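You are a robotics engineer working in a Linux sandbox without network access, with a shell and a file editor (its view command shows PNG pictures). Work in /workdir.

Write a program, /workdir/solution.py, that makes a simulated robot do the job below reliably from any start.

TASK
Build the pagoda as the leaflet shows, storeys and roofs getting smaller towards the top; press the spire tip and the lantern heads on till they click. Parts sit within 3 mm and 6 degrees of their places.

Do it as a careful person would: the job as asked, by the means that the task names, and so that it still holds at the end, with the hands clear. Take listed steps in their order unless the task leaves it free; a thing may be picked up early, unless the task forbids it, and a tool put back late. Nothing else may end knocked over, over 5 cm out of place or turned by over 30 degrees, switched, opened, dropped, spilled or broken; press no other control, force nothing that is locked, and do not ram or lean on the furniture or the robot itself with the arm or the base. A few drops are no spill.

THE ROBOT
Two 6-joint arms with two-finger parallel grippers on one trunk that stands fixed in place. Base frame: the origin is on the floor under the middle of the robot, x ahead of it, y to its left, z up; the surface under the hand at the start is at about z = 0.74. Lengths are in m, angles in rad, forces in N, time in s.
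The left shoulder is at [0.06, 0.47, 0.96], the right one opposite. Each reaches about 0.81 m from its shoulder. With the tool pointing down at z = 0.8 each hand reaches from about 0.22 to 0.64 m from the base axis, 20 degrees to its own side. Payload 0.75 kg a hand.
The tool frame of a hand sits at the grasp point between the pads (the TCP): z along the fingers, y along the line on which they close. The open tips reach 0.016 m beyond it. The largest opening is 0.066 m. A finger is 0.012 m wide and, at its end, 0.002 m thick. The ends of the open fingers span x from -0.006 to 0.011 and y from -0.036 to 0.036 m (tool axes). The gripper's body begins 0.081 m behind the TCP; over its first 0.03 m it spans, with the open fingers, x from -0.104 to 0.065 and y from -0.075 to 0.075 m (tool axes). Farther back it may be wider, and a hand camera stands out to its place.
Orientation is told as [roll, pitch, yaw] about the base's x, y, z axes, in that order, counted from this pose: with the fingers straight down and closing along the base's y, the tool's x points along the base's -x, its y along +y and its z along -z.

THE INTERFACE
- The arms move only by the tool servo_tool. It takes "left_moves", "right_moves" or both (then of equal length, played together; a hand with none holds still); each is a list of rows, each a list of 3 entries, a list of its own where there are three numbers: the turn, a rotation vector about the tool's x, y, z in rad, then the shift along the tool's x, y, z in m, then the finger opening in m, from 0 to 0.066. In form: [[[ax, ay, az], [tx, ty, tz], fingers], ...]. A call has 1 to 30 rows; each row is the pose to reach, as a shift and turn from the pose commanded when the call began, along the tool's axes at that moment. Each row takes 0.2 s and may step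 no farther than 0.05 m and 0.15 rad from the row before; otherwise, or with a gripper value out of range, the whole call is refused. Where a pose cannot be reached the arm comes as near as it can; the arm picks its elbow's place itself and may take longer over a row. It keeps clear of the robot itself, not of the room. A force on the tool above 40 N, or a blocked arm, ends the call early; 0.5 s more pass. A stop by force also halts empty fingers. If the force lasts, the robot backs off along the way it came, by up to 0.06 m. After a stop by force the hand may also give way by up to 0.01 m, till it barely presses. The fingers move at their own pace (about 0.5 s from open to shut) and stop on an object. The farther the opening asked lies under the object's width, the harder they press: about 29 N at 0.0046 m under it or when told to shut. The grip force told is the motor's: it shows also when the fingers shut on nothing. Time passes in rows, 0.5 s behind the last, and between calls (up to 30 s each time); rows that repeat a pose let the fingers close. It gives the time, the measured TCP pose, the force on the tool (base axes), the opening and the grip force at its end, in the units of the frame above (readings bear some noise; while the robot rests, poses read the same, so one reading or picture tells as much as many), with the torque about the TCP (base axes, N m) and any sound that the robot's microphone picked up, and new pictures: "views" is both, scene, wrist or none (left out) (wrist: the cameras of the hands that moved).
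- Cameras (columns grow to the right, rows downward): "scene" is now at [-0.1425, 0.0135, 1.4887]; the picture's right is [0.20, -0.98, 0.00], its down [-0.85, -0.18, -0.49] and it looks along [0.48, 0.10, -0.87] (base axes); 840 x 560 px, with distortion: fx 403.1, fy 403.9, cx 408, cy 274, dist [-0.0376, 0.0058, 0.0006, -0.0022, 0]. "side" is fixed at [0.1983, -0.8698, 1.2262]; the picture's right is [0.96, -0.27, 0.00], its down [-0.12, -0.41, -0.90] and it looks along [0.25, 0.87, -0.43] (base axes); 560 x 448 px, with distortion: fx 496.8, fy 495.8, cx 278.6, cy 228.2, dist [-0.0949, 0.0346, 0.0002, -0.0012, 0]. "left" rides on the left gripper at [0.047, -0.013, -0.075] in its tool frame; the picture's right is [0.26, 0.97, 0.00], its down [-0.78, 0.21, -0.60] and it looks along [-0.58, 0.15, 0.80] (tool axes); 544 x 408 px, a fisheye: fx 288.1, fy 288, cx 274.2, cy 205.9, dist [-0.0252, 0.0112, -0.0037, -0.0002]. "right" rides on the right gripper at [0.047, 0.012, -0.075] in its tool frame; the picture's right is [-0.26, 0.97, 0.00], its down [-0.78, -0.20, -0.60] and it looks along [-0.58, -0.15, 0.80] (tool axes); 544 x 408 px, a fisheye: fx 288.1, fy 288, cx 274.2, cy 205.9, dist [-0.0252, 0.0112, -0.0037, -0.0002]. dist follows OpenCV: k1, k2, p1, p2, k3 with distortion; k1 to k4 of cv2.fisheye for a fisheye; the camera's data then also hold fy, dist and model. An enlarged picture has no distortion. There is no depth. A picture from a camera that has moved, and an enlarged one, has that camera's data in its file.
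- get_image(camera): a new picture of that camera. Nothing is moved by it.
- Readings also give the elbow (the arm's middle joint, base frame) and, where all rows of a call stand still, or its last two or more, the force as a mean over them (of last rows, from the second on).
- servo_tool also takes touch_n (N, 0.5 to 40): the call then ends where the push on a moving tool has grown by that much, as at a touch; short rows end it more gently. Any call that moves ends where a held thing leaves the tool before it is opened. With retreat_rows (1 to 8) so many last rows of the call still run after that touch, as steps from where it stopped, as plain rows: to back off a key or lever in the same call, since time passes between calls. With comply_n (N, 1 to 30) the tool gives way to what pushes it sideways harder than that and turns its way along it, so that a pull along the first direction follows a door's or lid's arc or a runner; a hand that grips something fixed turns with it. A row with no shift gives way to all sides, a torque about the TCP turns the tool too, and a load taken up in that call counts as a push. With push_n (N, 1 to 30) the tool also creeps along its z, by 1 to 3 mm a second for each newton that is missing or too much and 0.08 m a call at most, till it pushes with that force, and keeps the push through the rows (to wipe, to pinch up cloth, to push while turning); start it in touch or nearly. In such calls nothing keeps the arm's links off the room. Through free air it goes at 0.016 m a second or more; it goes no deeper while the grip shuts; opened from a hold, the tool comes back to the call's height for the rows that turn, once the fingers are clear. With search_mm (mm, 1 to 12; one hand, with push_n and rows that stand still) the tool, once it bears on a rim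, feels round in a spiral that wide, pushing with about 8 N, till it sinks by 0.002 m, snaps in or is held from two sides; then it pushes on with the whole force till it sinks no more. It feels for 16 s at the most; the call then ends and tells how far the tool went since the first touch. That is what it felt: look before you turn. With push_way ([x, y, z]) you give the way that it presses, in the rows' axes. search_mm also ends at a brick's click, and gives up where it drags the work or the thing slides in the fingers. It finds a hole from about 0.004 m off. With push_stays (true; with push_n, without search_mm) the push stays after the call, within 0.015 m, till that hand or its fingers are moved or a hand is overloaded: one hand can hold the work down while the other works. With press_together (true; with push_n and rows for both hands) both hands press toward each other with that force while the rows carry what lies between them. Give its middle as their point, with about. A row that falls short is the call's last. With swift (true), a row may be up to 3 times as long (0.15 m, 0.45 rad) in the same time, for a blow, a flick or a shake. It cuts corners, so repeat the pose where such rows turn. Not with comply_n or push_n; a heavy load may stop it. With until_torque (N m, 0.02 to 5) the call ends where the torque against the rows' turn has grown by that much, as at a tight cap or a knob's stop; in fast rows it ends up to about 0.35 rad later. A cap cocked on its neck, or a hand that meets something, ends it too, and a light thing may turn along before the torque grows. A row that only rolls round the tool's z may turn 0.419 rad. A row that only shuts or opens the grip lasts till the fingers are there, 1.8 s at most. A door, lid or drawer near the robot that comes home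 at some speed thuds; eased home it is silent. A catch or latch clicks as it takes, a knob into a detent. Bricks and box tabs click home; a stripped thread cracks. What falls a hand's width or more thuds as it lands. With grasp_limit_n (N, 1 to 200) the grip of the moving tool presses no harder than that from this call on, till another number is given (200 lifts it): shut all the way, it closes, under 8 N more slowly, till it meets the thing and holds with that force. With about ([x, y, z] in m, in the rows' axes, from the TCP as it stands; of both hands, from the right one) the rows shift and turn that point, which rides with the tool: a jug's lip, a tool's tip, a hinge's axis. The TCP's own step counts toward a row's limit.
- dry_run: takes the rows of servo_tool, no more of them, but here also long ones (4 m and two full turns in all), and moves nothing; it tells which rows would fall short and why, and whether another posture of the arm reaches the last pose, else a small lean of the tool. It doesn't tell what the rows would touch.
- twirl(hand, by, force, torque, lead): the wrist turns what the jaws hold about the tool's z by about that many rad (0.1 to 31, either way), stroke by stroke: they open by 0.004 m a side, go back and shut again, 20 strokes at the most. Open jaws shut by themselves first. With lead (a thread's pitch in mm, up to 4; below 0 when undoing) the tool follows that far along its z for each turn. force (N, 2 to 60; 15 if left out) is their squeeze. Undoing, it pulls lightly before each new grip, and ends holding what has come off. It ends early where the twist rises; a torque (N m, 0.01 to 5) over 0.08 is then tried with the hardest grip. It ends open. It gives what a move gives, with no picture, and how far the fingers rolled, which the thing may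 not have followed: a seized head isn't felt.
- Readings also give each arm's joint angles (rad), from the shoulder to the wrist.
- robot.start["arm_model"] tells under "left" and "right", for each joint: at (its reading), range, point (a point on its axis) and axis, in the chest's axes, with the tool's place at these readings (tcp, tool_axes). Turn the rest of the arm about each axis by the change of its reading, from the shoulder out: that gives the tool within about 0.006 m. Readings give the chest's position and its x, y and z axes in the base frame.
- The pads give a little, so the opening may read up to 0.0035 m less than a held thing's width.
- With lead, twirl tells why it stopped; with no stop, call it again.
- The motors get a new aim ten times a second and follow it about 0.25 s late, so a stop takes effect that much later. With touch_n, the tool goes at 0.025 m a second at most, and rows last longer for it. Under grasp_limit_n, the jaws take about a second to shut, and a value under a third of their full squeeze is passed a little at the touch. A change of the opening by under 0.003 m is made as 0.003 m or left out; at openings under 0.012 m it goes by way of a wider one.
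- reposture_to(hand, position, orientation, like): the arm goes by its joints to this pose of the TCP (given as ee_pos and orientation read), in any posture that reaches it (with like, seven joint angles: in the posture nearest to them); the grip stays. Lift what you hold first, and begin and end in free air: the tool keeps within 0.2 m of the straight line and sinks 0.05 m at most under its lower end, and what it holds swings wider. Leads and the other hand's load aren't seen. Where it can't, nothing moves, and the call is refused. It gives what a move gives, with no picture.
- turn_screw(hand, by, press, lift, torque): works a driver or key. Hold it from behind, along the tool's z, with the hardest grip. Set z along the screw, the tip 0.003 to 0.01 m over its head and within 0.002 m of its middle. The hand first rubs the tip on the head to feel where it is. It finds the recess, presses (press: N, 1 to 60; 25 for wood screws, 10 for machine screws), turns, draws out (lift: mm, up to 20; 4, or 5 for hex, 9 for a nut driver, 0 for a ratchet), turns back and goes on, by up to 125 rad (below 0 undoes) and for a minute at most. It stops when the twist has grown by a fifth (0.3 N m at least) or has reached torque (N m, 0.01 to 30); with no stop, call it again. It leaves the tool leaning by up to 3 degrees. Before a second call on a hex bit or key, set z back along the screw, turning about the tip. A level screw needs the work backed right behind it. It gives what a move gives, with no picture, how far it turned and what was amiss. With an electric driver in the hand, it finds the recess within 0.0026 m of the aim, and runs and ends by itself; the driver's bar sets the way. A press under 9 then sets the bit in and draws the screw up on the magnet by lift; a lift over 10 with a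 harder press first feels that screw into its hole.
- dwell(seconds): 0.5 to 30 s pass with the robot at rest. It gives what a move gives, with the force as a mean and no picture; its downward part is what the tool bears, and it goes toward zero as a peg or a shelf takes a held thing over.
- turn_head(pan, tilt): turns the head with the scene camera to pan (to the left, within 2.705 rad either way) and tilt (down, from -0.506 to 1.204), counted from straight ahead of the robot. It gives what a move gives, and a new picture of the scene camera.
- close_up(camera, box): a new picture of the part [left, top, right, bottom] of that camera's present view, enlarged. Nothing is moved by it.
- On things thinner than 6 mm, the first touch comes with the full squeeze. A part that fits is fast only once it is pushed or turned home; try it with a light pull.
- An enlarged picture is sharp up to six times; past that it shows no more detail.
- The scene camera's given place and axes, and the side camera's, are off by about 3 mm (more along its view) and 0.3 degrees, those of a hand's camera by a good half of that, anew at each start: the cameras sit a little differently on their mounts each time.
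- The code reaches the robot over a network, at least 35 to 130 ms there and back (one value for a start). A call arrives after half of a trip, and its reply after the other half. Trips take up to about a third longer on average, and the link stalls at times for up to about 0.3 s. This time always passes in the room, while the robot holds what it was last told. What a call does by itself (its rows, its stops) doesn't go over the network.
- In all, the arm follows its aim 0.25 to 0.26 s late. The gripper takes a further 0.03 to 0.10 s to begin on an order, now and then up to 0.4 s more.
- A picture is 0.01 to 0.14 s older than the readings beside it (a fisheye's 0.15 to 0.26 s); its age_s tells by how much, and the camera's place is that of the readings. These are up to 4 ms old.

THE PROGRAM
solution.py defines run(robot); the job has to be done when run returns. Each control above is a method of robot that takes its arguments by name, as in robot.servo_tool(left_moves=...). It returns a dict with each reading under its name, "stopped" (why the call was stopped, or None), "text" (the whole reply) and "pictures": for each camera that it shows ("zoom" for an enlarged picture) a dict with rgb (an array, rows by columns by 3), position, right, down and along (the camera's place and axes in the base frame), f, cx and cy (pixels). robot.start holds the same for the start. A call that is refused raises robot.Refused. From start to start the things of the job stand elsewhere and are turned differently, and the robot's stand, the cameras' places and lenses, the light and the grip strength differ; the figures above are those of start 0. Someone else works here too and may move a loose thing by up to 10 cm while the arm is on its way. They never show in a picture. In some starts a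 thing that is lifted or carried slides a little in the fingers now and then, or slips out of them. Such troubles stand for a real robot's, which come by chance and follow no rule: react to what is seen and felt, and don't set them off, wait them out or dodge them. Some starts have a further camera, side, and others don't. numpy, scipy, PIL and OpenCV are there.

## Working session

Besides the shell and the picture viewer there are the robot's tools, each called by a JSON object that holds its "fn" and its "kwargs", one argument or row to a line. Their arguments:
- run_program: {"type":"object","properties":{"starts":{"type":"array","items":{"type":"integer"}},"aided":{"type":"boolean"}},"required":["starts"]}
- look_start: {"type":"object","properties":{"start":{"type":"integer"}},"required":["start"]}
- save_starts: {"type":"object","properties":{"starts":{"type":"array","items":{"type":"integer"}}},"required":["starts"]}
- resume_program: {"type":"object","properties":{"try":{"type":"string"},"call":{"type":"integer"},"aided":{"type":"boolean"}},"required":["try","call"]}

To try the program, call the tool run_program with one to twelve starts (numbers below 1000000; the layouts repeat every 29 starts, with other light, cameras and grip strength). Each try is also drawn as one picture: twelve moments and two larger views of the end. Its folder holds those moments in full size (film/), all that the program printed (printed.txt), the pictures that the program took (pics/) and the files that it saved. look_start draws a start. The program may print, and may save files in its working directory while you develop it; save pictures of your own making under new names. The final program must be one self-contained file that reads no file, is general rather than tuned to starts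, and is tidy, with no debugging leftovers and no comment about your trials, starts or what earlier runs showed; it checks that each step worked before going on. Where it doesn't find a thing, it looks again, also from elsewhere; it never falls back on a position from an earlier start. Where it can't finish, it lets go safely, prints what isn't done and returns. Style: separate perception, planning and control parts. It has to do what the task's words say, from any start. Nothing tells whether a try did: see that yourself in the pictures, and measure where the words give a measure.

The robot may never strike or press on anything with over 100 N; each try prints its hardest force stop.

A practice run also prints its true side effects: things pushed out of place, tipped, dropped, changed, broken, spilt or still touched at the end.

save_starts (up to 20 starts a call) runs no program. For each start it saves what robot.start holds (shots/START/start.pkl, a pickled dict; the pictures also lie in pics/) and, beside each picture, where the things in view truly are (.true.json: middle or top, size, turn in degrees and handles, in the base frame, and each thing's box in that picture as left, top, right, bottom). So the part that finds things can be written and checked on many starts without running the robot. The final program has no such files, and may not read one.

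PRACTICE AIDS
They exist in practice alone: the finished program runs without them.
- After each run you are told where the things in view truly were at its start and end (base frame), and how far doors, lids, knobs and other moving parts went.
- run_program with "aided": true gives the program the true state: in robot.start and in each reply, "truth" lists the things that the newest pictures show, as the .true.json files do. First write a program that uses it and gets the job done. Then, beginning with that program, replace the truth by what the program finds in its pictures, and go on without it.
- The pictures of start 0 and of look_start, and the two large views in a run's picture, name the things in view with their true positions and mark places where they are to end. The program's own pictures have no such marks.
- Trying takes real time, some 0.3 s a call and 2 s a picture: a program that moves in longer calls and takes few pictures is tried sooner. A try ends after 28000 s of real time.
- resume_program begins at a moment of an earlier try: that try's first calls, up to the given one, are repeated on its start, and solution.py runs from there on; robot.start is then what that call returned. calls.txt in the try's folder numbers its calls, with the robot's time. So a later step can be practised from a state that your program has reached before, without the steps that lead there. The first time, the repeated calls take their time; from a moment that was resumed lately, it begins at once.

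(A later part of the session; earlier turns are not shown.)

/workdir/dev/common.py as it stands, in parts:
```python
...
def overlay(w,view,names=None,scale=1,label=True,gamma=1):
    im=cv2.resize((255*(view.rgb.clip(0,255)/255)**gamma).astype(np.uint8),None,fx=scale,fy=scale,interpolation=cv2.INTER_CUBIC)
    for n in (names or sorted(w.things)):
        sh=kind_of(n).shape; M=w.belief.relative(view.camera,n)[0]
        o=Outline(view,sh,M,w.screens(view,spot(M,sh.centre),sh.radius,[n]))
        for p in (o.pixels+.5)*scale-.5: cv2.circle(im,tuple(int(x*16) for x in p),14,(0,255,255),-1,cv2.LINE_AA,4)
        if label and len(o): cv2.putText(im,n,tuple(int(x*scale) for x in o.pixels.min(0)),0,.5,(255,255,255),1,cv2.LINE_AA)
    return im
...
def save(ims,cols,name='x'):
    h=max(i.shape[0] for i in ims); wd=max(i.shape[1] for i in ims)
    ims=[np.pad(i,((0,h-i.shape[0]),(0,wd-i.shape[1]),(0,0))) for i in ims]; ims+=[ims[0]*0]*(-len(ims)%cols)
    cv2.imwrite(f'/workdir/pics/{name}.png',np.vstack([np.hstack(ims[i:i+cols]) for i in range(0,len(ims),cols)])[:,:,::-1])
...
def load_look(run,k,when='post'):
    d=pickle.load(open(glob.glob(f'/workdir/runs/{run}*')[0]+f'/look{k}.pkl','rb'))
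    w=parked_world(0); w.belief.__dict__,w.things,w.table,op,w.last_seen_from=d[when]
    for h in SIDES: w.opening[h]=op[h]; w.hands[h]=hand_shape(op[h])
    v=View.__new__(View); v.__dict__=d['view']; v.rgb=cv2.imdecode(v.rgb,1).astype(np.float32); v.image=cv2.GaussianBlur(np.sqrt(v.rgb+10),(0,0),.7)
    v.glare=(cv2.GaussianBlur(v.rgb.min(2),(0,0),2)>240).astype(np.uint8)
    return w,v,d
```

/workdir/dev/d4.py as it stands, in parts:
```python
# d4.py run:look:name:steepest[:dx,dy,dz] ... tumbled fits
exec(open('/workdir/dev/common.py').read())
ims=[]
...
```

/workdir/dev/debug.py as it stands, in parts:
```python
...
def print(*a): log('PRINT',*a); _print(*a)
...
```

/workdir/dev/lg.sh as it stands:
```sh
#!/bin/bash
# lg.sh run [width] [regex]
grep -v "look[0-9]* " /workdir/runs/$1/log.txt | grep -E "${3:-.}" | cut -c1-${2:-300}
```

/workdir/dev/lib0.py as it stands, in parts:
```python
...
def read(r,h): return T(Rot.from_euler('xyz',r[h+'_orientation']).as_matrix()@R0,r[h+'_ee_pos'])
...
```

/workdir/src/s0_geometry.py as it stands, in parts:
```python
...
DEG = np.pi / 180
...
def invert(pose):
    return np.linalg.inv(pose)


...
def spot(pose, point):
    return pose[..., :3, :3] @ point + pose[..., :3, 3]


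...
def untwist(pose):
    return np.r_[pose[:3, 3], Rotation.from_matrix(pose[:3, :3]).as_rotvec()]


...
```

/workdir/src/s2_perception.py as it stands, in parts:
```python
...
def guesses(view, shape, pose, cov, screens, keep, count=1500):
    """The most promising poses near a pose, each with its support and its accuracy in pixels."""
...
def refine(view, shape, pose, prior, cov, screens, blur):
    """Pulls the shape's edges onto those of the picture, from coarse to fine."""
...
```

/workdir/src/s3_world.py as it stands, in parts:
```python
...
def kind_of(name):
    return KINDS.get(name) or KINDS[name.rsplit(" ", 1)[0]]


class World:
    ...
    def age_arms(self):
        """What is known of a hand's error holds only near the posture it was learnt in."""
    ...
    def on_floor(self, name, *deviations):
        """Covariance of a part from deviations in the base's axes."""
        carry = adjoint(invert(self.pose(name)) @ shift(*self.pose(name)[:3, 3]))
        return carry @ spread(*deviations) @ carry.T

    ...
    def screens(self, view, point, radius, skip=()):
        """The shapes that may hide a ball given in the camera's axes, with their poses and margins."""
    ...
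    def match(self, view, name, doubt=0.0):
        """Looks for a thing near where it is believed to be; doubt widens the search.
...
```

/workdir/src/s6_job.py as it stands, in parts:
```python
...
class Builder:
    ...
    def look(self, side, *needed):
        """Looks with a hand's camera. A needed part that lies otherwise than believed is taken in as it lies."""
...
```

View /workdir/pics/x.png

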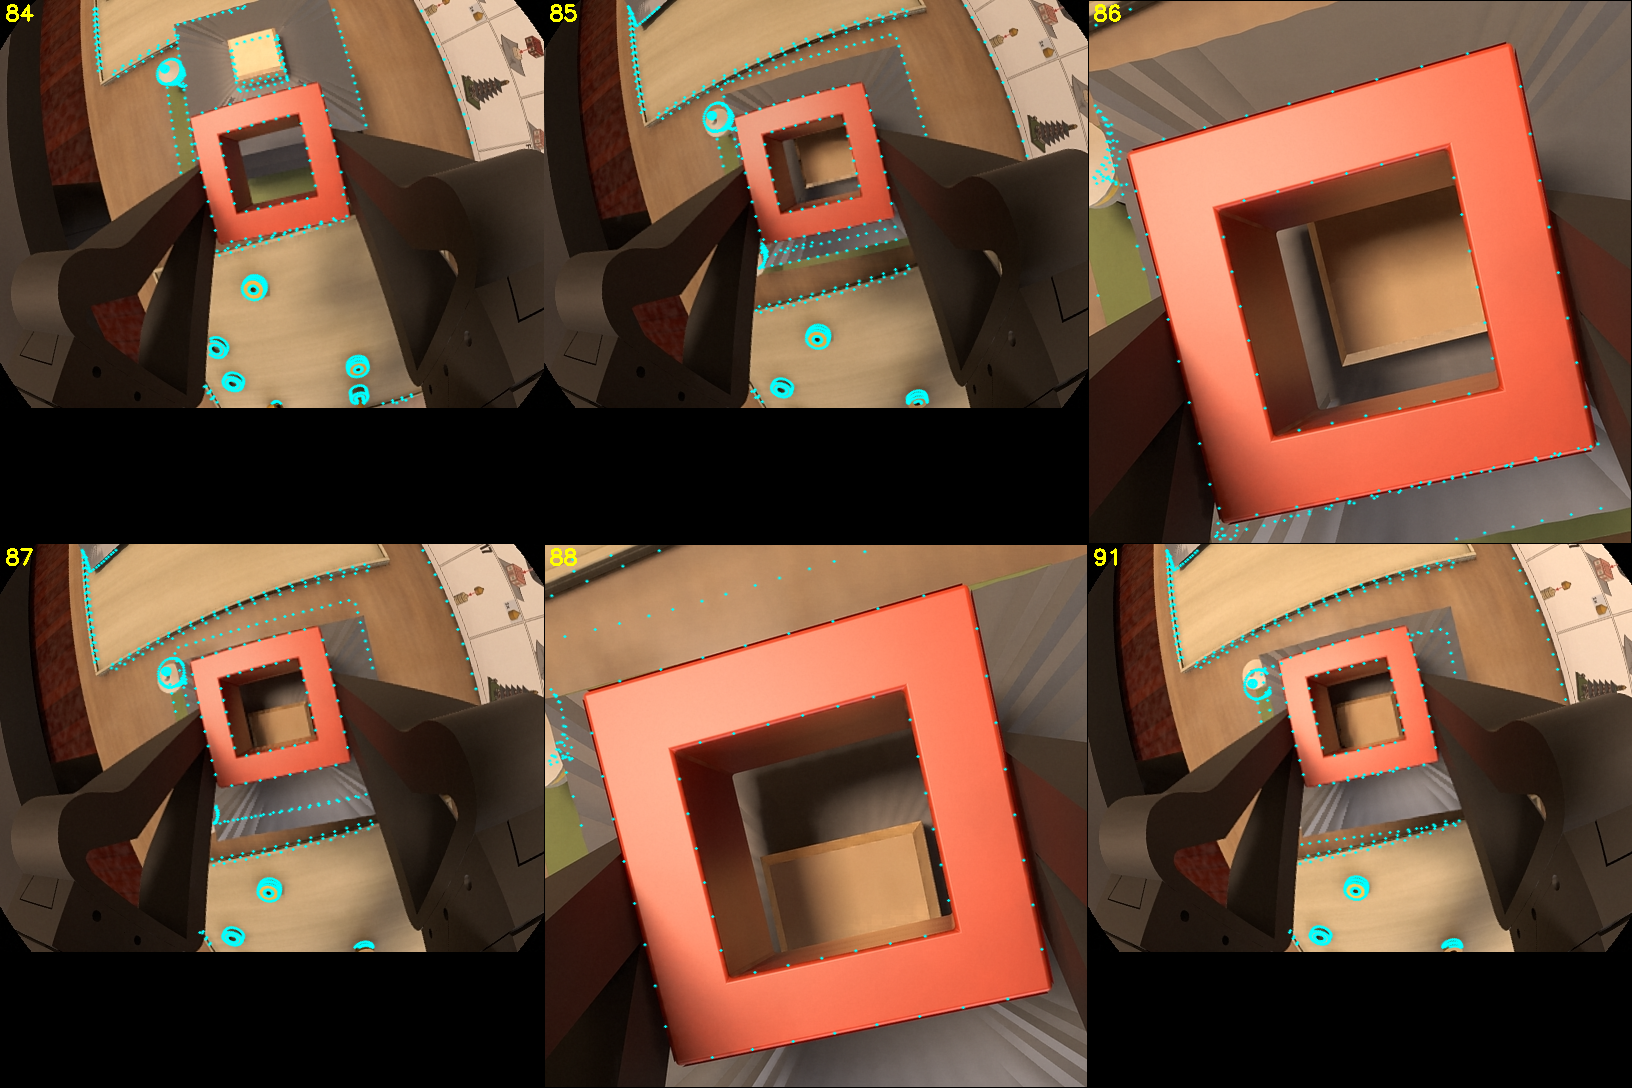

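```bash
cd /workdir; diff /tmp/src_ctx9/s3_world.py src/s3_world.py | head -90; diff /tmp/src_ctx9/s6_job.py src/s6_job.py | grep -n -i "checked\|constrain\|loosen\|set_down" | head -30
```

```text
23c23
<         self.things, self.mirages, self.table = set(), [], WORK_AREA
---
>         self.things, self.seated, self.mirages, self.table = set(), set(), [], WORK_AREA
89a90,93
>         self.belief.put(name, None, self.grounded(kind, pose, rest), kind.looseness(rest, 8))
> 
>     def grounded(self, kind, pose, rest):
>         """The pose near this one in which a thing has this rest on the floor."""
91,92c95,96
<         height = self.floor(footing[None, :2, 3])[0]
<         self.set_down(name, shift(*footing[:2, 3], height) @ spin(2, np.arctan2(footing[1, 0], footing[0, 0])), rest)
---
>         height = self.floor(footing[None, :2, 3])[0] if kind.shape.radius < 0.1 else TABLE
>         return shift(*footing[:2, 3], height) @ spin(2, np.arctan2(footing[1, 0], footing[0, 0])) @ rest
94,99c98,102
<     def seat(self, name, support, seat):
<         """A part that was let go has sunk into its seat."""
<         self.belief.attach(name, "base")
<         self.belief.local[name] = invert(self.pose("base")) @ self.pose(support) @ seat
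<         self.belief.loosen(name, spread(5, 5, 5, 5, 5, 5))
<         self.belief.constrain(support, name, seat, spread(0.3, 0.3, 0.4, 0.4, 0.4, 1))
---
>     def seat(self, name, support, pose):
>         """A part stands in its seat, which is at this pose, and may lean within its play."""
>         seat, play = invert(self.pose(support)) @ pose, kind_of(name).play
>         self.belief.put(name, "base", invert(self.pose("base")) @ pose, spread(5, 5, 5, 8, 8, 5))
>         self.belief.constrain(support, name, seat, spread(0.3, 0.3, 0.4, play, play, 1))
100a104
>         self.seated.add(name)
187c191
<         if doubtful:
---
>         if doubtful and name not in self.seated:
232,234c236,252
<     def set_down(self, name, footing, rest):
<         """Enters a thing that rests on the floor at footing, known only roughly along the floor."""
<         self.belief.put(name, None, footing @ rest, kind_of(name).looseness(rest, 8))
---
>     def reconsider(self, view, name, steepest=180):
>         """Tries whether a thing lies quite differently about the same middle, and tells if that fits better."""
>         kind, parent, now = kind_of(name), self.belief.parent[name], self.match(view, name)[0]
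>         with self.without([name]):
>             match = self.tumbled(view, kind, spot(self.pose(name), kind.shape.centre), steepest, parent is None)
>         if match is None or match.visible < 0.5 or match.support < max(0.55, now.support + 0.1 if now else 0):
>             return False
>         self.enter(view, name, parent, self.pose(view.camera) @ match.pose, kind.about_middle(3, 4))
>         return True
> 
>     def enter(self, view, name, parent, pose, cov):
>         """Takes in a thing that a picture shows at about this pose."""
>         kind = kind_of(name)
>         if name.startswith("storey") and upside_down(view, kind.width, invert(self.pose(view.camera)) @ pose):
>             flip = shift(*2 * kind.shape.centre) @ UPSIDE_DOWN
>             pose, cov = pose @ flip, adjoint(flip) @ cov @ adjoint(flip).T
>         self.belief.put(name, parent, invert(self.pose(parent)) @ pose, cov)
235a254
>         self.observe(view, name, 0.2)
305,306c324,325
<     def candidates(self, view, kind, like, seeds, rests, draws):
<         """Fits of a kind at its seeds, as (score, footing, rest)."""
---
>     def resting_fits(self, view, kind, seeds, rests, draws):
>         """Fits of a kind that rests on the floor at its seeds, as (match, pose, covariance)."""
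308d326
<         core = shape.centre + 0.7 * (shape.outline(np.array([1.0, 0, 0]))[0] - shape.centre)
310c328
<             footing = shift(*place, self.floor(place[None])[0] if shape.radius < 0.1 else TABLE)
---
>             footing = self.grounded(kind, shift(*place), np.eye(4))
319,323c337,339
<                 match = refine(view, shape, pose, pose, cov, screens, blur)
<                 if match and match.visible > 0.4:
<                     colour = lookup(like, view.pixels(apply(match.pose, core))[None]).mean()
<                     score = match.support * min(1.0, 0.3 + 2 * colour) * min(1.0, 0.4 + match.visible)
<                     found.append((score, invert(to_camera) @ match.pose @ invert(rest), rest))
---
>                 if match := refine(view, shape, pose, pose, cov, screens, blur):
>                     found.append((match, self.grounded(kind, invert(to_camera) @ match.pose, rest),
>                                   kind.looseness(rest, 8)))
325a342,364
>     def tumbled(self, view, kind, middle, steepest=180, settling=True):
>         """The best fit of a kind that lies about a point, tilted any way; None if there is none."""
>         shape, size = kind.shape, kind.shape.radius / MM
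>         place = invert(self.pose(view.camera)) @ shift(*middle)
>         screens = self.screens(view, place[:3, 3], 1.5 * shape.radius)
>         tries = [guess for attitude in kind.tumbles(steepest) for guess in guesses(
>             view, shape, place @ attitude @ shift(*-shape.centre), kind.about_middle(0.16 * size, 5), screens, 1, 300)]
>         matches = [best_match(view, shape, pose, kind.about_middle(0.08 * size, 6), screens, 2)
>                    for _, pose, _ in sorted(tries, key=lambda entry: -entry[0])[:16]]
7:<         self.tried, self.checked, self.waiting = set(), set(), {}
36:<         return self.world.mounted(step.part) and step.part in self.checked
66:<         self.checked -= gone
220:<             self.checked.add(name)
236:<         if name not in self.checked:
```

```bash
cd /workdir/dev; cat > m1.py <<'EOF'
from common import *
run,k,name=sys.argv[1],int(sys.argv[2]),sys.argv[3].replace('_',' ')
w,v,d=load_look(run,k,'pre'); w.age_arms()
U=np.array([1e3]*3+[1/DEG]*3)
for dn,doubt in (('none',0.0),('wide',w.on_floor(name,3,3,2,6,6,2)),('slide',w.on_floor(name,3,3,2,0,0,1))):
    m,pose,J,cov=w.match(v,name,doubt)
    print(dn,'sd',np.sqrt(np.diag(cov))*U,'->',m and (round(m.support,2),m.count,round(m.surprise),untwist(invert(pose)@m.pose)*U))
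    shape=kind_of(name).shape; screens=w.screens(v,spot(pose,shape.centre),shape.radius,[name])
    for sc,p,blur in guesses(v,shape,pose,cov,screens,8):
        r=refine(v,shape,p,pose,cov,screens,blur); print('    ',round(sc,2),round(blur,1),r and (round(r.support,2),round(r.surprise),(untwist(invert(pose)@r.pose)*U).round(1)))
EOF
python -W ignore m1.py 031_start13 84 roof_3 | sed 's/np.float32//g;s/array//g'
```

```text
none sd [1.407 4.313 1.252 0.736 0.761 1.292] -> ((0.73), 105, 14, ([ 4.816,  0.167,  0.627, -0.047,  0.005, -0.661]))
     0.62 1.0 ((0.73), 14, ([ 4.8,  0.2,  0.6, -0. ,  0. , -0.7]))
     0.53 1.0 ((0.56), 3, ([ 1.9,  0.2, -0.2, -0.1,  1. , -0.5]))
     0.52 1.0 ((0.47), 0, ([ 0.2,  0.3,  0.2,  0.1,  0.2, -0.1]))
     0.5 1.0 ((0.47), 0, ([ 0.2,  0.2,  0. ,  0.1,  0.1, -0. ]))
     0.43 1.0 ((0.42), 2, ([-1. ,  0.1, -0.8, -0.1, -0.7,  0.4]))
     0.43 1.0 ((0.56), 3, ([ 1.9,  0.2, -0.2, -0.1,  1. , -0.5]))
     0.41 1.0 ((0.73), 14, ([ 4.9,  0.2,  0.6, -0.1, -0. , -0.6]))
     0.39 1.0 ((0.73), 14, ([ 4.8,  0.2,  0.6, -0.1,  0. , -0.7]))
wide sd [3.313 5.254 2.36  6.044 6.048 2.384] -> ((0.87), 106, 4, ([ 6.619,  0.147, -0.025, -0.148,  1.834, -0.4  ]))
     0.64 1.5 ((0.87), 4, ([ 6.6,  0.1, -0. , -0.1,  1.8, -0.4]))
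     0.58 1.5 ((0.87), 4, ([ 6.6,  0.2,  0. , -0.1,  1.9, -0.5]))
     0.57 1.5 ((0.87), 4, ([ 6.6,  0.1, -0. , -0.1,  1.8, -0.4]))
     0.51 1.5 ((0.87), 4, ([ 6.6,  0.1, -0. , -0.1,  1.8, -0.4]))
     0.5 1.5 ((0.87), 4, ([ 6.6,  0.1, -0. , -0.2,  1.8, -0.4]))
     0.49 1.5 ((0.87), 4, ([ 6.6,  0.1, -0. , -0.2,  1.8, -0.4]))
     0.47 1.5 ((0.7), 3, ([ 5.3,  0.1,  0.2, -0.2, -0.6, -0.6]))
     0.47 1.5 ((0.87), 4, ([ 6.6,  0.1, -0. , -0.2,  1.8, -0.4]))
slide sd [3.313 5.254 2.36  0.736 0.761 1.634] -> ((0.87), 105, 7, ([ 6.848,  0.148, -0.13 , -0.159,  1.379, -0.378]))
     0.67 1.3 ((0.87), 7, ([ 6.8,  0.1, -0.1, -0.2,  1.4, -0.4]))
     0.65 1.3 ((0.87), 7, ([ 6.8,  0.1, -0.1, -0.2,  1.4, -0.4]))
     0.62 1.3 ((0.87), 7, ([ 6.8,  0.1, -0.1, -0.2,  1.4, -0.4]))
     0.62 1.3 ((0.87), 7, ([ 6.8,  0.1, -0.1, -0.2,  1.4, -0.4]))
     0.59 1.3 ((0.87), 7, ([ 6.8,  0.1, -0.1, -0.2,  1.4, -0.4]))
     0.52 1.3 ((0.87), 7, ([ 6.8,  0.1, -0.1, -0.2,  1.4, -0.4]))
     0.51 1.3 ((0.47), 0, ([ 0.2,  0.2,  0.1,  0.1,  0.1, -0. ]))
     0.48 1.3 ((0.87), 7, ([ 6.8,  0.1, -0.1, -0.2,  1.4, -0.4]))
```

```bash
cd /workdir; for spec in "031_start8:MOUNT roof 4" "031_start8:MOUNT roof 5" "031_start0:MOUNT roof 2" "031_start15:MOUNT roof 3" "031_start4:MOUNT storey 5"; do r=${spec%%:*}; p=${spec##*:}; echo "== $spec"; grep -B3 -A6 -m1 "$p" runs/$r/log.txt | grep -v approach | cut -c1-235; done
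```

```text
== 031_start8:MOUNT roof 4
[ 640  1452]   look115 left f288 0.2s x1: roof 5 0.85/128/0.4/s2, roof 4 0.78/120/0.6/s3, roof tray 0.94/58/0.1/s1  
[ 647  1459]   grasp w-0.9 [0.7 0.3 0.4 -0.2 0.1 0.0]
[ 648  1462] MOUNT roof 4 left [402. 272. 940.] lean0 o35 q[-0.52  0.18  1.74 -0.    1.21 -0.63]
[ 651  1477]   look116 left f288 0.5s x1: roof 4 0.80/96/1.2/s1, storey 4 0.87/77/0.9/s0, roof 3 0.88/41/0.4/s1, storey 5 0.79/132/0.8/s0, parts tray 0.74/64/0.1/s0, roof 5 0.81/102/0.6/s0, roof tray 0.66/93/0.2/s0  
[ 652  1478]   look117 left f691 0.1s x1: storey 4 0.88/76/0.4/s1, roof 3 0.94/29/0.2/s2  
[ 654  1486]   look118 left f288 2.0s x4: roof 4 0.82/96/0.1/s0, roof 3 NO, storey 5 0.72/132/0.5/s0, roof 5 0.76/158/0.5/s0, roof 2 NO, parts tray 0.76/87/0.1/s0, ring 2 0.70/35/0.1/s0, roof tray 0.73/73/0.0/s0, base 0.66/14/1.9/s0  
[ 660  1498]   lower [-0.4 1.7 -5.1]6 [-0.1 1.3 -4.8]9 tilt [-0.1 0.1 0.1]
[ 662  1503]   look119 left f288 1.7s x4: roof 4 0.81/96/0.1/s0, roof 3 0.61/20/8.8/s5, storey 5 0.51/132/1.3/s1, ring 2 0.58/61/0.1/s0, roof 2 NO, parts tray 0.69/95/0.2/s2, roof 5 0.74/158/1.3/s16, roof tray 0.71/70/0.1/s0  
== 031_start8:MOUNT roof 5
[ 826  1912]   look144 left f288 0.3s x1: roof 5 0.90/144/0.1/s0, roof tray 0.95/63/0.2/s2  
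[ 832  1919]   grasp w-0.9 [-0.4 0.7 -0.0 -0.2 -0.1 0.5]
[ 833  1922] MOUNT roof 5 left [405. 271. 979.] lean0 o35 q[-0.52  0.16  1.64  0.    1.34 -0.62]
[ 836  1936]   look145 left f288 0.6s x1: roof 5 0.82/127/0.5/s2, storey 5 0.96/95/1.4/s1, roof 4 0.88/47/0.7/s1, parts tray 0.76/77/1.8/s2, roof tray 0.63/127/0.7/s1  
[ 837  1938]   look146 left f748 0.2s x1: storey 5 0.94/95/1.4/s3, roof 4 0.55/32/0.3/s2  
[ 839  1949]   look147 left f288 2.7s x4: roof 5 0.81/127/0.1/s0, roof 4 NO, roof 3 NO, ring 2 0.82/83/0.5/s0, roof 2 NO, parts tray 0.76/99/0.1/s0, roof tray 0.83/118/0.5/s0, head 1 0.91/26/0.3/s0, roof 1 0.58/17/0.3/s1, base 0.64/23/
[ 845  1962]   lower [0.1 0.1 -4.7]4 [-0.8 0.7 -4.4]9 tilt [0.1 0.1 0.1]
[ 847  1971]   look148 left f288 2.9s x4: roof 5 0.77/127/0.2/s0, roof 4 NO, roof 3 NO, ring 2 0.76/113/0.6/s4, roof 2 0.59/21/0.8/s1, parts tray 0.78/104/0.2/s0, roof tray 0.78/120/0.6/s3, head 1 0.93/26/0.9/s2, roof 1 NO, base NO, st
== 031_start0:MOUNT roof 2
[ 535  1307]   look87 left f288 0.4s x1: roof 5 0.83/135/0.5/s3, roof 2 0.91/113/0.2/s1, roof tray 0.94/60/0.0/s0, roof 3 0.91/26/0.1/s0, base 0.92/15/0.1/s0  
[ 543  1315]   grasp w-0.7 [0.6 -1.9 -0.0 0.3 0.2 -0.0]
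[ 544  1318] MOUNT roof 2 left [378.  32. 869.] lean1 o35 q[-0.95  0.74  1.07  0.01  1.31 -0.6 ]
[ 546  1324]   look88 left f288 0.8s x1: storey 2 0.89/118/3.0/s6, roof 2 0.84/91/0.8/s6, roof 5 0.78/161/0.9/s0, roof 1 0.91/33/0.4/s1, base 0.75/32/0.1/s0, roof tray 0.69/39/0.4/s2, parts tray 0.89/27/0.2/s0, roof 3 0.78/31/0.2/s0  
[ 548  1332]   look89 left f288 0.8s x1: roof 2 0.80/91/0.1/s0, parts tray 0.83/104/1.5/s2, roof tray 0.63/36/0.3/s0, roof 1 0.84/13/1.1/s3, base 0.87/29/3.1/s1, ring 1 0.56/41/0.3/s0, roof 3 0.79/57/0.6/s1  
[ 560  1347]   lower [0.1 -0.5 -4.1]4 [-0.6 0.4 -3.7]8 tilt [0.2 0.1 -0.0]
[ 562  1352]   look90 left f288 0.7s x1: roof 2 0.72/91/0.2/s3, parts tray 0.52/114/0.3/s1, roof tray 0.72/42/0.4/s2, roof 1 0.82/14/0.5/s1, ring 1 0.75/45/0.4/s0, base 0.84/16/0.0/s0, roof 3 0.60/50/1.0/s6  
== 031_start15:MOUNT roof 3
[ 453  1109]   look82 left f288 0.2s x1: roof 3 0.85/118/0.1/s0, roof tray 0.73/19/0.2/s0  
[ 463  1119]   grasp w-0.7 [-2.8 0.9 0.6 -0.3 -0.4 0.1]
[ 464  1122] MOUNT roof 3 left [476. 315. 900.] lean30 o35 q[-0.54  0.57  1.37  0.42  1.52  0.88]
[ 468  1145]   look83 left f288 0.5s x1: roof 3 0.90/100/7.1/s5, storey 3 0.95/77/0.4/s0, roof tray 0.86/112/0.4/s0, roof 2 0.87/33/0.4/s0, parts tray 0.88/43/0.6/s0, storey 4 0.58/41/0.1/s0, leaflet 0.99/17/0.3/s0  
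[ 469  1147]   look84 left f1182 0.3s x1: storey 3 0.94/77/0.4/s3, parts tray 0.83/26/0.8/s5, roof 2 0.88/15/0.1/s0  
[ 471  1155]   look85 left f288 0.5s x1: roof 3 0.83/100/0.0/s0, head 1 0.70/117/1.0/s1, storey 4 0.75/123/0.5/s1, roof tray 0.78/102/0.1/s0, storey 5 0.66/94/0.2/s0, base 0.45/33/2.9/s1, parts tray 0.71/39/0.0/s0, leaflet 0.99/19/0.2/
[ 479  1167]   lower [-0.4 -0.2 -4.2]6 [-0.7 -1.1 -3.8]9 tilt [-0.3 0.2 -0.2]
[ 481  1171]   look86 left f288 0.6s x1: roof 3 0.86/99/0.9/s1, head 1 0.72/118/1.8/s6, storey 4 0.61/104/0.4/s2, roof tray 0.84/101/0.5/s3, storey 5 0.56/82/0.6/s1, base 0.59/32/2.6/s1, parts tray 0.75/28/0.1/s0, leaflet 0.91/18/0.1/s
== 031_start4:MOUNT storey 5
[ 685  1791]   look115 left f288 0.6s x1: parts tray 0.67/351/0.2/s1, storey 5 0.96/95/0.4/s3, base 0.78/86/0.2/s1, head 1 0.75/55/0.5/s2, ring 3 0.72/116/0.1/s0, stairs 0.56/47/0.1/s0, ring 2 0.54/113/0.6/s0, tip NO  
[ 691  1799]   grasp w-1.2 [0.7 -0.2 0.4 -0.2 -0.1 -0.5]
[ 692  1803] MOUNT storey 5 left [431. 150. 945.] lean0 o47 q[-0.71  0.49  1.25 -0.    1.39  0.87]
[ 694  1812]   look116 left f288 0.7s x1: roof 4 0.84/91/1.4/s2, storey 5 0.88/95/0.7/s4, head 1 0.54/60/1.3/s3, ring 1 0.53/119/1.2/s2, ring 2 0.49/116/0.1/s0, parts tray 0.65/139/0.1/s0, ring 3 0.54/52/0.1/s0, base 0.93/21/7.2/s3, sp
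[ 696  1821]   look117 left f288 3.0s x4: storey 5 0.93/95/0.3/s1, roof 4 0.56/61/6.9/s17, roof 3 NO, roof 2 NO, ring 1 0.61/116/0.3/s1, base 0.84/33/7.5/s4, roof 1 0.75/15/1.3/s3, parts tray 0.61/148/0.2/s1, ring 2 0.45/116/0.1/s0, ro
[ 697  1826]   look118 left f839 0.2s x1: storey 5 0.94/95/0.5/s5, roof 4 NO  
[ 704  1838]   lower [-1.4 0.2 -5.7]7 [-1.2 -0.2 -5.5]7 tilt [0.2 0.1 -0.1]
[ 706  1847]   look119 left f288 3.2s x4: storey 5 0.94/95/0.2/s0, roof 4 NO, roof 3 NO, roof 2 NO, ring 1 0.60/116/0.9/s2, base 0.78/36/0.6/s1, roof 1 0.76/18/0.5/s1, ring 3 0.63/84/0.8/s2, ring 2 0.40/116/0.3/s1, parts tray 0.55/144/
```

```bash
cd /workdir; cat > dev/lk2.py <<'EOF'
# lk2.py cols run:look[:pre] ...
exec(open('/workdir/dev/common.py').read())
ims=[]
for a in sys.argv[2:]:
    p=a.split(':'); w,v,d=load_look(p[0],int(p[1]),p[2] if len(p)>2 else 'post')
    im=overlay(w,v,label=False,gamma=.7); cv2.putText(im,a[4:],(5,20),0,.6,(255,255,0),2); ims.append(im[:408])
save(ims,int(sys.argv[1]))
EOF
python -W ignore dev/lk2.py 3 031_start8:116 031_start8:118 031_start8:145 031_start8:147 031_start0:88 031_start0:89 031_start4:116 031_start4:117:pre 031_start4:117
```

```text
(no output)
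```

View /workdir/pics/x.png

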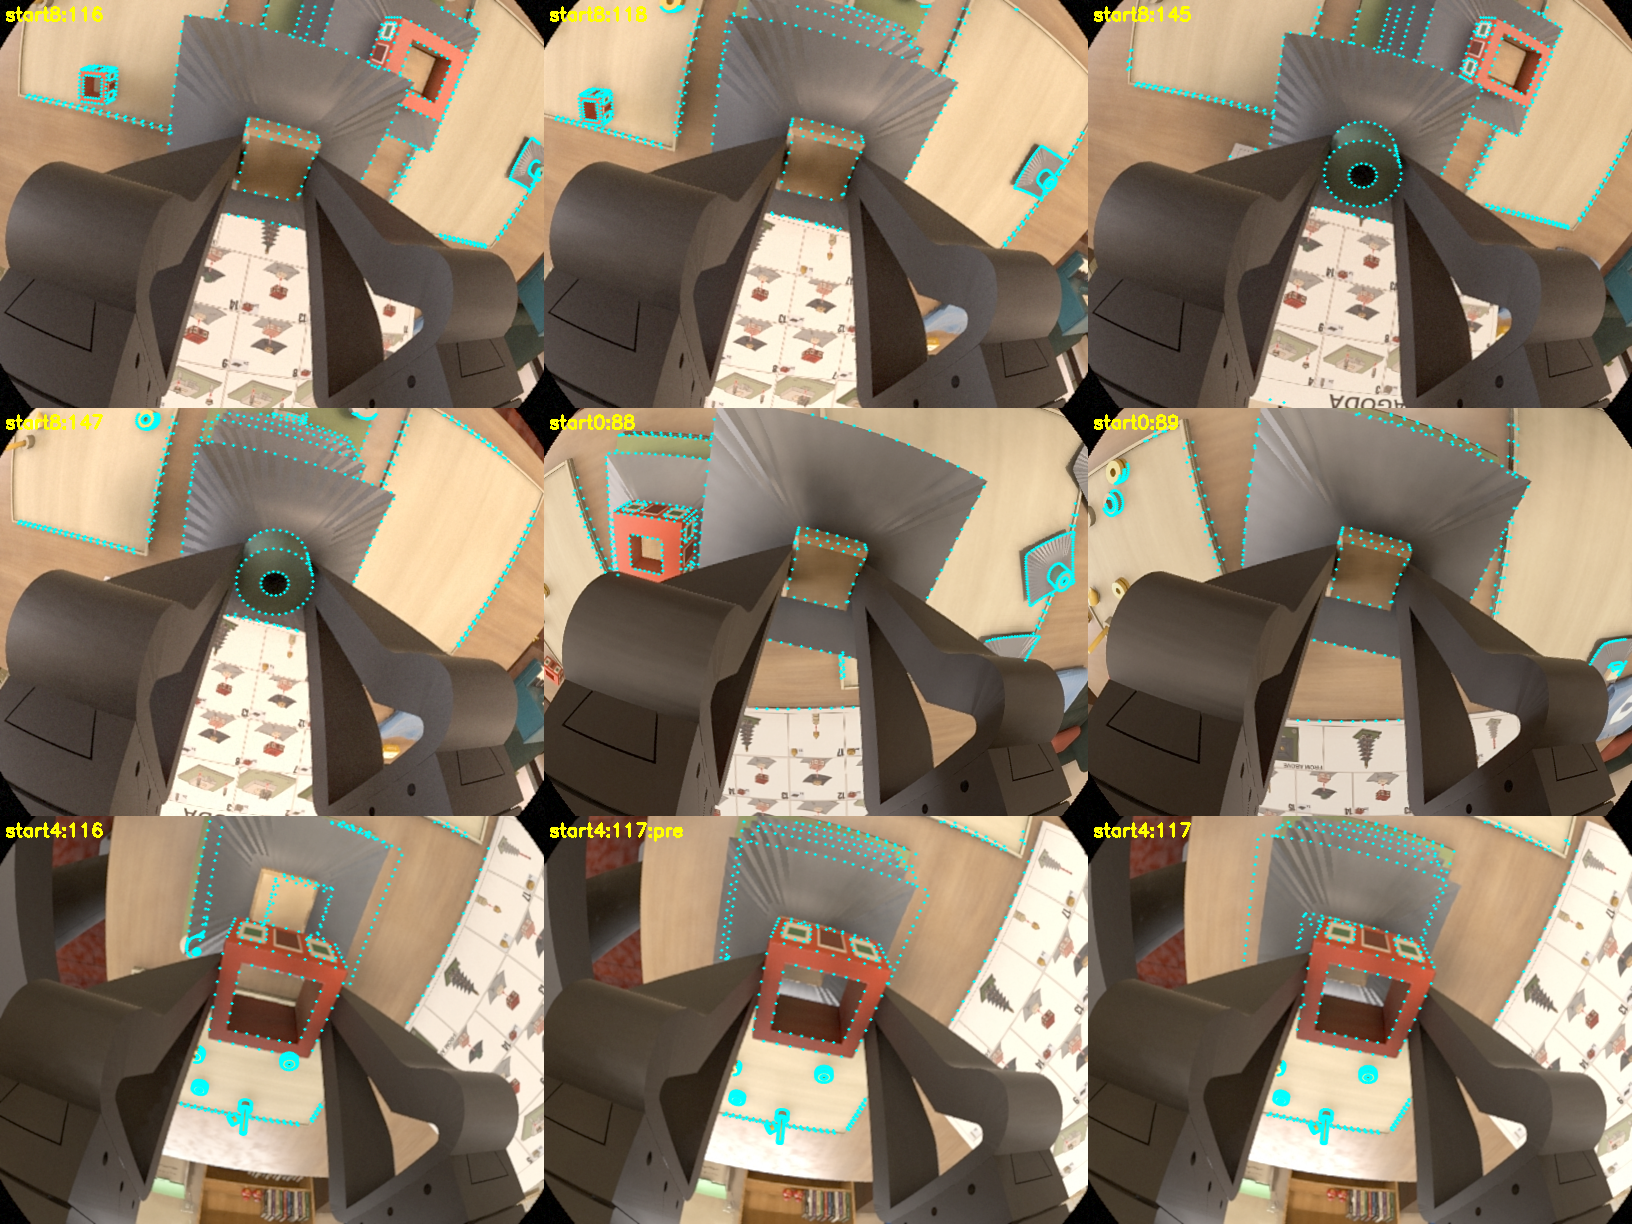

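```bash
cd /workdir; grep -n "doubtful" /tmp/src_ctx9/*.py | cut -c1-200; for r in 029 030 031; do echo $r; grep -ho "base [0-9.]*/[0-9]*/[0-9.]*/s[0-9]*" runs/${r}_*/log.txt | awk -F'[ /]' '{n++; if($4>2.5){b++; if($3<60)c++}} END{print n,b,c}'; done
```

```text
/tmp/src_ctx9/s3_world.py:180:    def observe(self, view, name, least=0.4, doubtful=False):
/tmp/src_ctx9/s3_world.py:183:        A doubtful thing may have been nudged or have slid in the fingers, so it is also looked for farther off.
/tmp/src_ctx9/s3_world.py:187:        if doubtful:
/tmp/src_ctx9/s3_world.py:200:    def update(self, view, doubtful=()):
/tmp/src_ctx9/s3_world.py:212:            matches = {name: self.observe(view, name, doubtful=name in doubtful)
/tmp/src_ctx9/s6_job.py:93:        if "base" in world.things and not world.observe(view, "base", doubtful=True):
/tmp/src_ctx9/s6_job.py:143:        seen, missing = world.update(self.rig.picture(side), doubtful=needed)
029
361 8 
030
1238 5 1
031
1043 54 47
```

```bash
cd /workdir; echo == 0; dev/lg.sh 031_start0 420 | awk '/MOUNT tip/{f=1} f' | grep -v "approach\|SURVEY\|RECOVER" | head -22;  echo == 1; dev/lg.sh 031_start1 420 | awk '/MOUNT tip/{f=1} f' | grep -v "approach\|SURVEY\|RECOVER" | head -20; echo == 15;  dev/lg.sh 031_start15 420 | awk '/MOUNT tip/{f=1} f' | grep -v "approach\|SURVEY\|RECOVER" | head -14
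```

```text
== 0
[1360  3463] MOUNT tip right [ 381.   20. 1027.] lean45 o29 q[0.8  0.48 1.19 0.7  1.06 1.99]
[1378  3573]   lower [-0.2 -0.5 -14.6]0 [-0.1 0.0 -12.4]2 [0.1 -1.6 -11.0]6 [0.7 -0.9 -9.6]7 [0.5 -0.7 -9.2]9 tilt [-0.2 -0.1 0.0]
[1383  3602]   press w16.7 [-0.1 -0.3 3.0]10 [0.7 -0.8 2.8]15 [1.1 -1.2 2.8]14 [1.0 -1.2 2.7]13 [0.5 -1.1 3.0]8
[1388  3627]   seat tip [-0.3 -0.7 5.0] tilt 0.7 truth err None
[1388  3627] PRESS tip
[1407  3709]   press w5.8 [0.4 1.2 7.8]0 [-0.5 0.7 7.8]0 [-0.1 -0.5 8.0]1 [-0.3 0.7 7.8]2 [-1.4 1.7 1.5]0 [-0.2 0.4 2.0]3 [-0.5 0.2 -0.9]3
[1412  3734]   seat tip [0.4 0.8 5.8] tilt 11.3 truth err None
[1412  3734] PRINT Trouble: the tip didn't click.
[1422  3753] PRESS tip
[1444  3802]   press w5.8 [-3.6 -0.0 8.2]-1 [-1.3 1.5 10.7]1 [0.1 1.4 11.2]1 [-0.0 0.5 10.8]0 [-1.1 -1.2 9.7]1 [-0.9 -1.2 9.8]0 [-0.9 -1.2 9.7]-2 [-0.6 0.1 10.3]0 [-0.5 0.4 8.7]3 [-0.5 -1.3 2.0]3 [-0.7 -1.6 -1.2]-2
[1449  3832]   seat tip [0.6 -0.4 4.9] tilt 5.9 truth err None
[1449  3832] PRINT Trouble: the tip didn't click.
[1460  3853] PRESS tip
[1477  3896]   press w6.0 [-3.1 2.0 8.6]-2 [-0.6 0.4 9.5]1 [-0.7 1.0 9.3]0 [0.6 0.1 9.8]3 [-0.3 1.0 7.9]1 [-0.5 0.2 4.9]2 [-1.3 1.2 -2.1]0
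[1482  3924]   seat tip [0.8 1.6 5.4] tilt 11.1 truth err None
[1482  3924] PRINT Trouble: the tip didn't click.
[1493  3944] PRESS tip
[1511  3993]   press w6.3 [-4.2 1.7 9.2]-4 [-1.6 0.7 9.7]-2 [-1.5 0.7 9.8]-2 [-0.2 0.2 10.2]-2 [-0.2 1.1 10.3]2 [0.1 -0.9 4.4]2 [-1.8 -0.9 -3.4]2
[1516  4018]   seat tip [3.0 -0.9 4.7] tilt 6.2 truth err None
[1516  4018] PRINT Trouble: the tip didn't click.
[1527  4039] PRESS tip
[1548  4113] REPLY stopped (left hand): the held thing left the tool; the commanded pose is now the measured one ['stopped (left hand): the held thing left the tool; the commanded pose is now the measured one']
== 1
[1047  2804] MOUNT tip right [ 402.   63. 1025.] lean60 o29 q[0.78 0.59 1.14 1.03 0.93 1.77]
[1073  2976]   lower [0.7 -0.7 -16.9]2 [1.2 -0.8 -13.5]3 [0.2 -0.0 -11.0]3 [-0.5 -0.8 -10.5]3 [-0.6 -1.1 -9.9]4 [-0.6 -0.9 -9.5]5 [-1.9 -1.5 -8.2]6 [-1.3 -0.6 -7.0]9 [0.8 0.1 -5.8]9 [0.1 0.9 -4.8]12 tilt [0.1 0.3 -0.5]
[1074  2983]   press w16.5 [0.5 -1.2 -0.2]7
[1079  3003]   seat tip [-0.7 -0.3 2.8] tilt 2.7 truth err None
[1079  3003] PRESS tip
[1097  3078]   press w6.1 [0.2 0.4 8.1]2 [-0.2 1.7 5.6]3 [-0.1 1.7 5.6]1 [-0.0 0.6 5.7]1 [-0.7 -0.7 4.7]4 [-1.2 -0.3 -0.4]3
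[1102  3100]   seat tip [-2.8 -2.0 6.8] tilt 5.8 truth err None
[1102  3100] PRINT Trouble: the tip didn't click.
[1112  3121]   seat tip [-1.2 -1.2 4.2] tilt 2.4 truth err None
[1112  3123] PRESS tip
[1134  3206] REPLY stopped (left hand): the held thing left the tool; the commanded pose is now the measured one ['heard: snap', 'stopped (left hand): the held thing left the tool; the commanded pose is now the measured one']
[1134  3206]   press w5.5 [-0.9 0.7 8.2]-2 [0.4 -0.6 8.5]4 [-1.3 1.7 5.9]1 [0.5 0.1 5.6]4 [0.3 -0.3 5.0]6 [-0.5 0.2 4.4]8 [-0.9 0.9 3.2]6 [-0.8 0.9 3.2]6 [-0.2 0.5 2.8]9 [-1.3 1.2 -13.5]-2*
[1139  3232]   seat tip [2.9 1.2 3.0] tilt 9.5 truth err None
[1139  3232] PRINT Trouble: the tip leans.
[1149  3254] PRESS tip
[1168  3325]   press w6.4 [-1.0 2.3 5.5]-2* [-0.7 1.3 5.7]-1* [-0.1 0.3 6.0]-1* [0.3 -0.0 4.6]-1* [-0.1 0.4 4.2]0* [0.2 0.3 3.6]7* [0.3 1.9 -2.5]-1* [1.4 0.3 -5.0]4*
[1173  3345]   seat tip [-0.1 -1.5 1.7] tilt 5.6 truth err None
[1183  3367] PRINT The pagoda is built.
[1183  3367] PRINT calls 1183 looks 193 real 3367s cpu 305s
== 15
[ 944  2471] MOUNT tip left [ 477.  334. 1029.] lean45 o29 q[ 0.01  0.19  1.62 -0.81  1.36 -1.44]
[ 959  2591]   lower [-0.7 -0.1 -15.6]3 [-0.5 0.6 -12.4]4 [-0.5 0.8 -12.1]6 [0.1 1.8 -11.7]9 tilt [0.2 0.2 0.2]
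[ 972  2674]   press w16.6 [0.7 -1.8 6.5]9 [0.4 -1.6 5.6]10 [0.1 -1.2 5.3]10 [-1.5 1.9 1.4]10 [-1.4 1.9 1.2]8 [-0.3 1.4 1.1]8 [0.6 1.5 1.2]9 [0.2 -0.1 1.3]9 [-0.3 -0.2 1.1]10 [-0.9 -0.2 0.5]14 [0.6 -0.1 0.2]16 [0.8 -0.0 0.1]15 [-0.5 -0.5 0.6]8
[ 977  2703]   seat tip [-3.2 -1.1 4.1] tilt 12.2 truth err None
[ 977  2703] PRESS tip
[1000  2770]   press w6.7 [-8.9 -1.5 9.6]-1 [-7.6 -0.4 9.7]-2 [-4.8 -0.0 9.6]-3 [-3.4 -0.5 9.6]-2 [0.1 -1.1 9.7]1 [-0.4 0.9 9.8]0 [-0.5 0.6 9.8]1 [0.2 0.2 7.0]3 [-0.3 0.1 4.7]3 [0.0 -0.1 2.9]5 [0.0 -0.4 2.4]9 [-0.5 -0.2 -5.5]2
[1005  2807]   seat tip [0.8 -10.0 14.5] tilt 3.6 truth err None
[1005  2807] PRINT Trouble: the tip doesn't sit right.
[1015  2828]   seat ring 3 [-1.0 -1.9 1.2] tilt 2.1 truth err ('[-0.5 -5.2 1.8 0.0]', 0)
[1015  2832]   ENTER parts tray scene [448 64 750] tilt 0 0.90
[1015  2877]   ENTER tip scene [384 369 762] tilt 125 0.57
[1015  2883] PRINT Trouble: no grip brings the tip to its seat.
[1023  2957]   ENTER tip scene [964 791 756] tilt 35 0.68
[1023  2958] PRINT Trouble: no grip brings the tip to its seat.
```

```bash
cd /workdir; for r in 030_start6 030_start7 030_start10 030_start11 031_start4 031_start8; do echo == $r; dev/lg.sh $r 380 | awk '/MOUNT tip/{f=1} f' | grep -v "approach\|SURVEY\|RECOVER\|calls\|PRESS" | head -7; done; awk '/MOUNT tip/{f=1} f' runs/031_start0/log.txt | grep -o "^.\{13\} *look[0-9]* [a-z]* f[0-9]*" | head -12 | tr -s ' ' | tr '\n' ';';  awk '/MOUNT tip/{f=1} f' runs/031_start15/log.txt | grep -o "^.\{13\} *look[0-9]* [a-z]* f[0-9]*" | head -14 | tr -s ' '| tr '\n' ';'
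```

```text
== 030_start6
[1016  2545] MOUNT tip right [ 445.  114. 1024.] lean60 o29 q[0.85 0.75 0.87 0.8  0.71 2.17]
[1039  2698]   lower [0.5 0.3 -13.7]3 [-0.1 -0.4 -11.1]4 [-0.6 -0.8 -10.5]5 [0.2 -0.0 -10.4]0 [1.0 -0.6 -10.1]4 [0.8 -0.7 -9.3]4 [0.5 -1.0 -9.2]5 [-1.0 -1.2 -8.8]6 [-0.0 -0.7 -7.5]8 [1.3 -0.3 -6.7]9 tilt [-0.2 0.3 -0.5]
[1045  2741]   press w16.6 [0.1 0.1 1.4]12 [-0.3 0.1 1.2]15 [-0.4 0.1 1.2]14 [-0.4 0.1 1.2]15 [0.6 0.5 1.4]8 [-0.5 0.7 1.3]5
[1050  2761]   seat tip [-0.5 0.5 2.6] tilt 0.8 truth err None
[1072  2850]   press w5.9 [-0.2 0.7 6.8]1 [0.3 1.1 6.8]1 [-0.4 0.0 6.1]2 [-1.6 1.3 1.7]0 [-1.4 0.8 1.2]1 [0.2 -0.0 1.5]3 [-0.9 1.2 -4.3]-1
[1077  2886]   seat tip [-2.5 -0.3 4.7] tilt 7.4 truth err None
[1077  2886] PRINT Trouble: the tip didn't click.
== 030_start7
[ 974  2324] MOUNT tip right [ 395.  164. 1023.] lean75 o29 q[0.94 0.77 1.   1.4  0.54 1.61]
[1000  2502]   lower [0.9 -0.1 -15.1]3 [1.5 -0.1 -11.8]2 [1.2 -0.5 -10.2]2 [1.0 -0.6 -9.5]5 [0.5 -0.4 -9.1]4 [0.4 -0.6 -8.7]5 [0.4 -0.6 -8.7]4 [0.4 -0.6 -8.6]4 [0.5 -0.7 -8.7]5 [0.3 -0.8 -8.6]6 tilt [-0.7 0.1 0.0]
[1003  2522] REPLY None ['heard: snap']
[1006  2544]   press w16.7 [-0.5 0.3 1.9]8 [-0.2 0.4 0.8]10 [0.1 -0.2 -2.7]13* [0.4 -0.2 -3.1]17* [-0.1 -0.1 -2.6]9* [0.2 0.0 -2.4]7*
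[1011  2566]   seat tip [-0.3 -0.1 -0.4] tilt 1.6 truth err None
[1022  2588] PRINT The pagoda is built.
== 030_start10
[ 981  2369] MOUNT tip right [ 395.  157. 1026.] lean60 o29 q[1.   0.73 0.9  0.57 0.55 2.49]
[1004  2523]   lower [-0.3 0.2 -16.3]2 [-0.3 0.3 -14.2]2 [0.8 0.1 -12.0]2 [0.1 0.4 -11.1]3 [-0.8 -0.3 -10.9]4 [-1.0 -0.6 -10.8]5 [-1.3 -1.2 -10.6]5 [-2.2 0.5 -10.8]2 [-2.0 -0.2 -10.6]6 [-0.9 -0.3 -10.4]8 tilt [-1.0 -0.1 0.4]
[1010  2558]   press w16.8 [0.4 0.4 5.1]14 [0.7 -0.2 4.9]10 [-1.3 -0.2 4.5]14 [-1.7 -0.3 4.5]13 [-0.5 -0.1 4.7]9 [0.2 0.2 4.8]4
[1013  2589] REPLY None ['heard: thud']
[1015  2595]   seat tip [2.8 -14.6 11.5] tilt 9.6 truth err None
[1015  2595] PRINT Trouble: the tip doesn't sit right.
[1026  2621] PICK tip right [528. -68. 768.] lean15 o29 q[ 0.74  1.03  0.9  -0.13  0.99  0.49]
== 030_start11
[ 940  2276] MOUNT tip right [ 397.   80. 1027.] lean59 o29 q[0.83 0.59 1.14 0.98 0.83 1.88]
[ 960  2425] REPLY None ['heard: snap']
[ 960  2425]   lower [0.1 0.2 -14.2]1 [1.2 -0.5 -12.1]3 [1.1 -0.7 -10.0]3 [0.1 -0.9 -9.6]4 [0.1 -0.9 -8.9]5 [0.1 -1.3 -8.6]5 [0.1 -1.9 -7.8]6 [0.7 -0.9 -6.2]9 [1.1 0.4 -3.9]9 [-0.2 0.7 -1.7]13 tilt [0.4 0.9 -0.2]
[ 961  2431]   press w16.5 [0.0 -0.7 -3.0]6*
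[ 966  2453]   seat tip [-0.7 -0.6 -1.3] tilt 0.2 truth err None
[ 976  2474] PRINT The pagoda is built.
== 031_start4
[1166  3314] MOUNT tip left [ 430.  163. 1026.] lean45 o29 q[-0.42  0.19  1.63 -0.81  1.11 -1.68]
[1186  3435]   lower [-0.0 -0.1 -15.9]2 [0.2 0.3 -12.5]3 [-0.7 -0.2 -11.0]4 [-0.1 1.1 -10.4]4 [-0.3 1.5 -10.3]6 [0.0 1.8 -9.1]9 [0.4 0.8 -8.1]10 tilt [-0.1 0.5 0.4]
[1190  3462]   press w16.6 [0.1 1.1 1.7]13 [-0.2 0.7 1.7]13 [0.2 0.1 1.5]14 [-0.7 -0.5 1.9]7
[1195  3485]   seat tip [-0.1 0.1 4.5] tilt 2.4 truth err None
[1222  3594] REPLY None ['heard: snap']
[1227  3619]   press w6.0 [-1.0 0.3 6.6]-2 [-1.8 1.3 5.8]0 [-0.4 -0.3 7.7]1 [1.0 -0.8 7.3]10 [1.0 -0.9 7.1]12 [-0.5 1.0 7.1]4 [-0.2 0.9 7.1]5 [0.1 -0.7 6.3]13 [0.2 -0.6 6.0]17 [-1.3 -0.3 5.5]16 [-1.8 0.1 5.4]16 [-0.8 -0.8 5.4]18 [-0.6 0.5 5.5]17 [0.9 -0.6 5.3]23 [-0.8 0.9 3.4]21* [-0.6 1.1 3.4]21* [1.6 -0.6 3.5]25* [0.3 0.2 3.8]16* [0.8 -0.2 4.1]11* [0.1 0.3 4.6]5*
[1232  3656]   seat tip [-0.1 0.5 0.9] tilt 4.1 truth err None
== 031_start8
[1176  2913] MOUNT tip left [ 406.  271. 1035.] lean1 o29 q[-0.52  0.14  1.48 -0.    1.53 -0.63]
[1179  2936] PRINT Trouble: the tip isn't as it was.
[1189  3001] PUT_DOWN tip left [347. 101. 769.] lean0 o42 q[-0.91  0.67  1.58 -0.    0.89  0.66]
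[1195  3035]   lower [-1.1 1.2 -10.4]2 [-1.2 1.1 -8.3]4 [-1.2 1.1 -8.3]7 tilt [0.2 0.0 -0.2]
[1210  3076] PICK tip left [348.  99. 767.] lean1 o42 q[-0.91  0.68  1.58 -0.02  0.88  0.67]
[1224  3105]   grasp w-1.0 [-0.1 -0.4 0.9 0.1 -0.1 0.2]
[1225  3108] MOUNT tip left [ 406.  271. 1032.] lean0 o29 q[-0.52  0.14  1.49 -0.    1.52 -0.62]
[1363 3488] look210 right f288;[1364 3495] look211 right f1510;[1366 3515] look212 right f288;[1367 3527] look213 right f1495;[1387 3621] look214 right f288;[1388 3627] look215 right f1384;[1393 3654] look216 left f288;[1394 3660] look217 left f1293;[1411 3726] look218 left f288;[1412 3733] look219 left f1343;[1422 3753] look220 scene f1504;[1426 3767] look221 right f288;[ 947 2501] look167 left f288;[ 948 2519] look168 left f1516;[ 950 2538] look169 left f288;[ 951 2554] look170 left f1491;[ 976 2693] look171 left f288;[ 977 2702] look172 left f1422;[ 979 2720] look173 left f288;[ 980 2727] look174 left f1337;[1004 2803] look175 left f288;[1005 2807] look176 left f1352;[1015 2828] look177 scene f1644;[1015 2828] look178 scene f1644;[1023 2916] look179 scene f1644;[1031 2989] look180 scene f1644;
```

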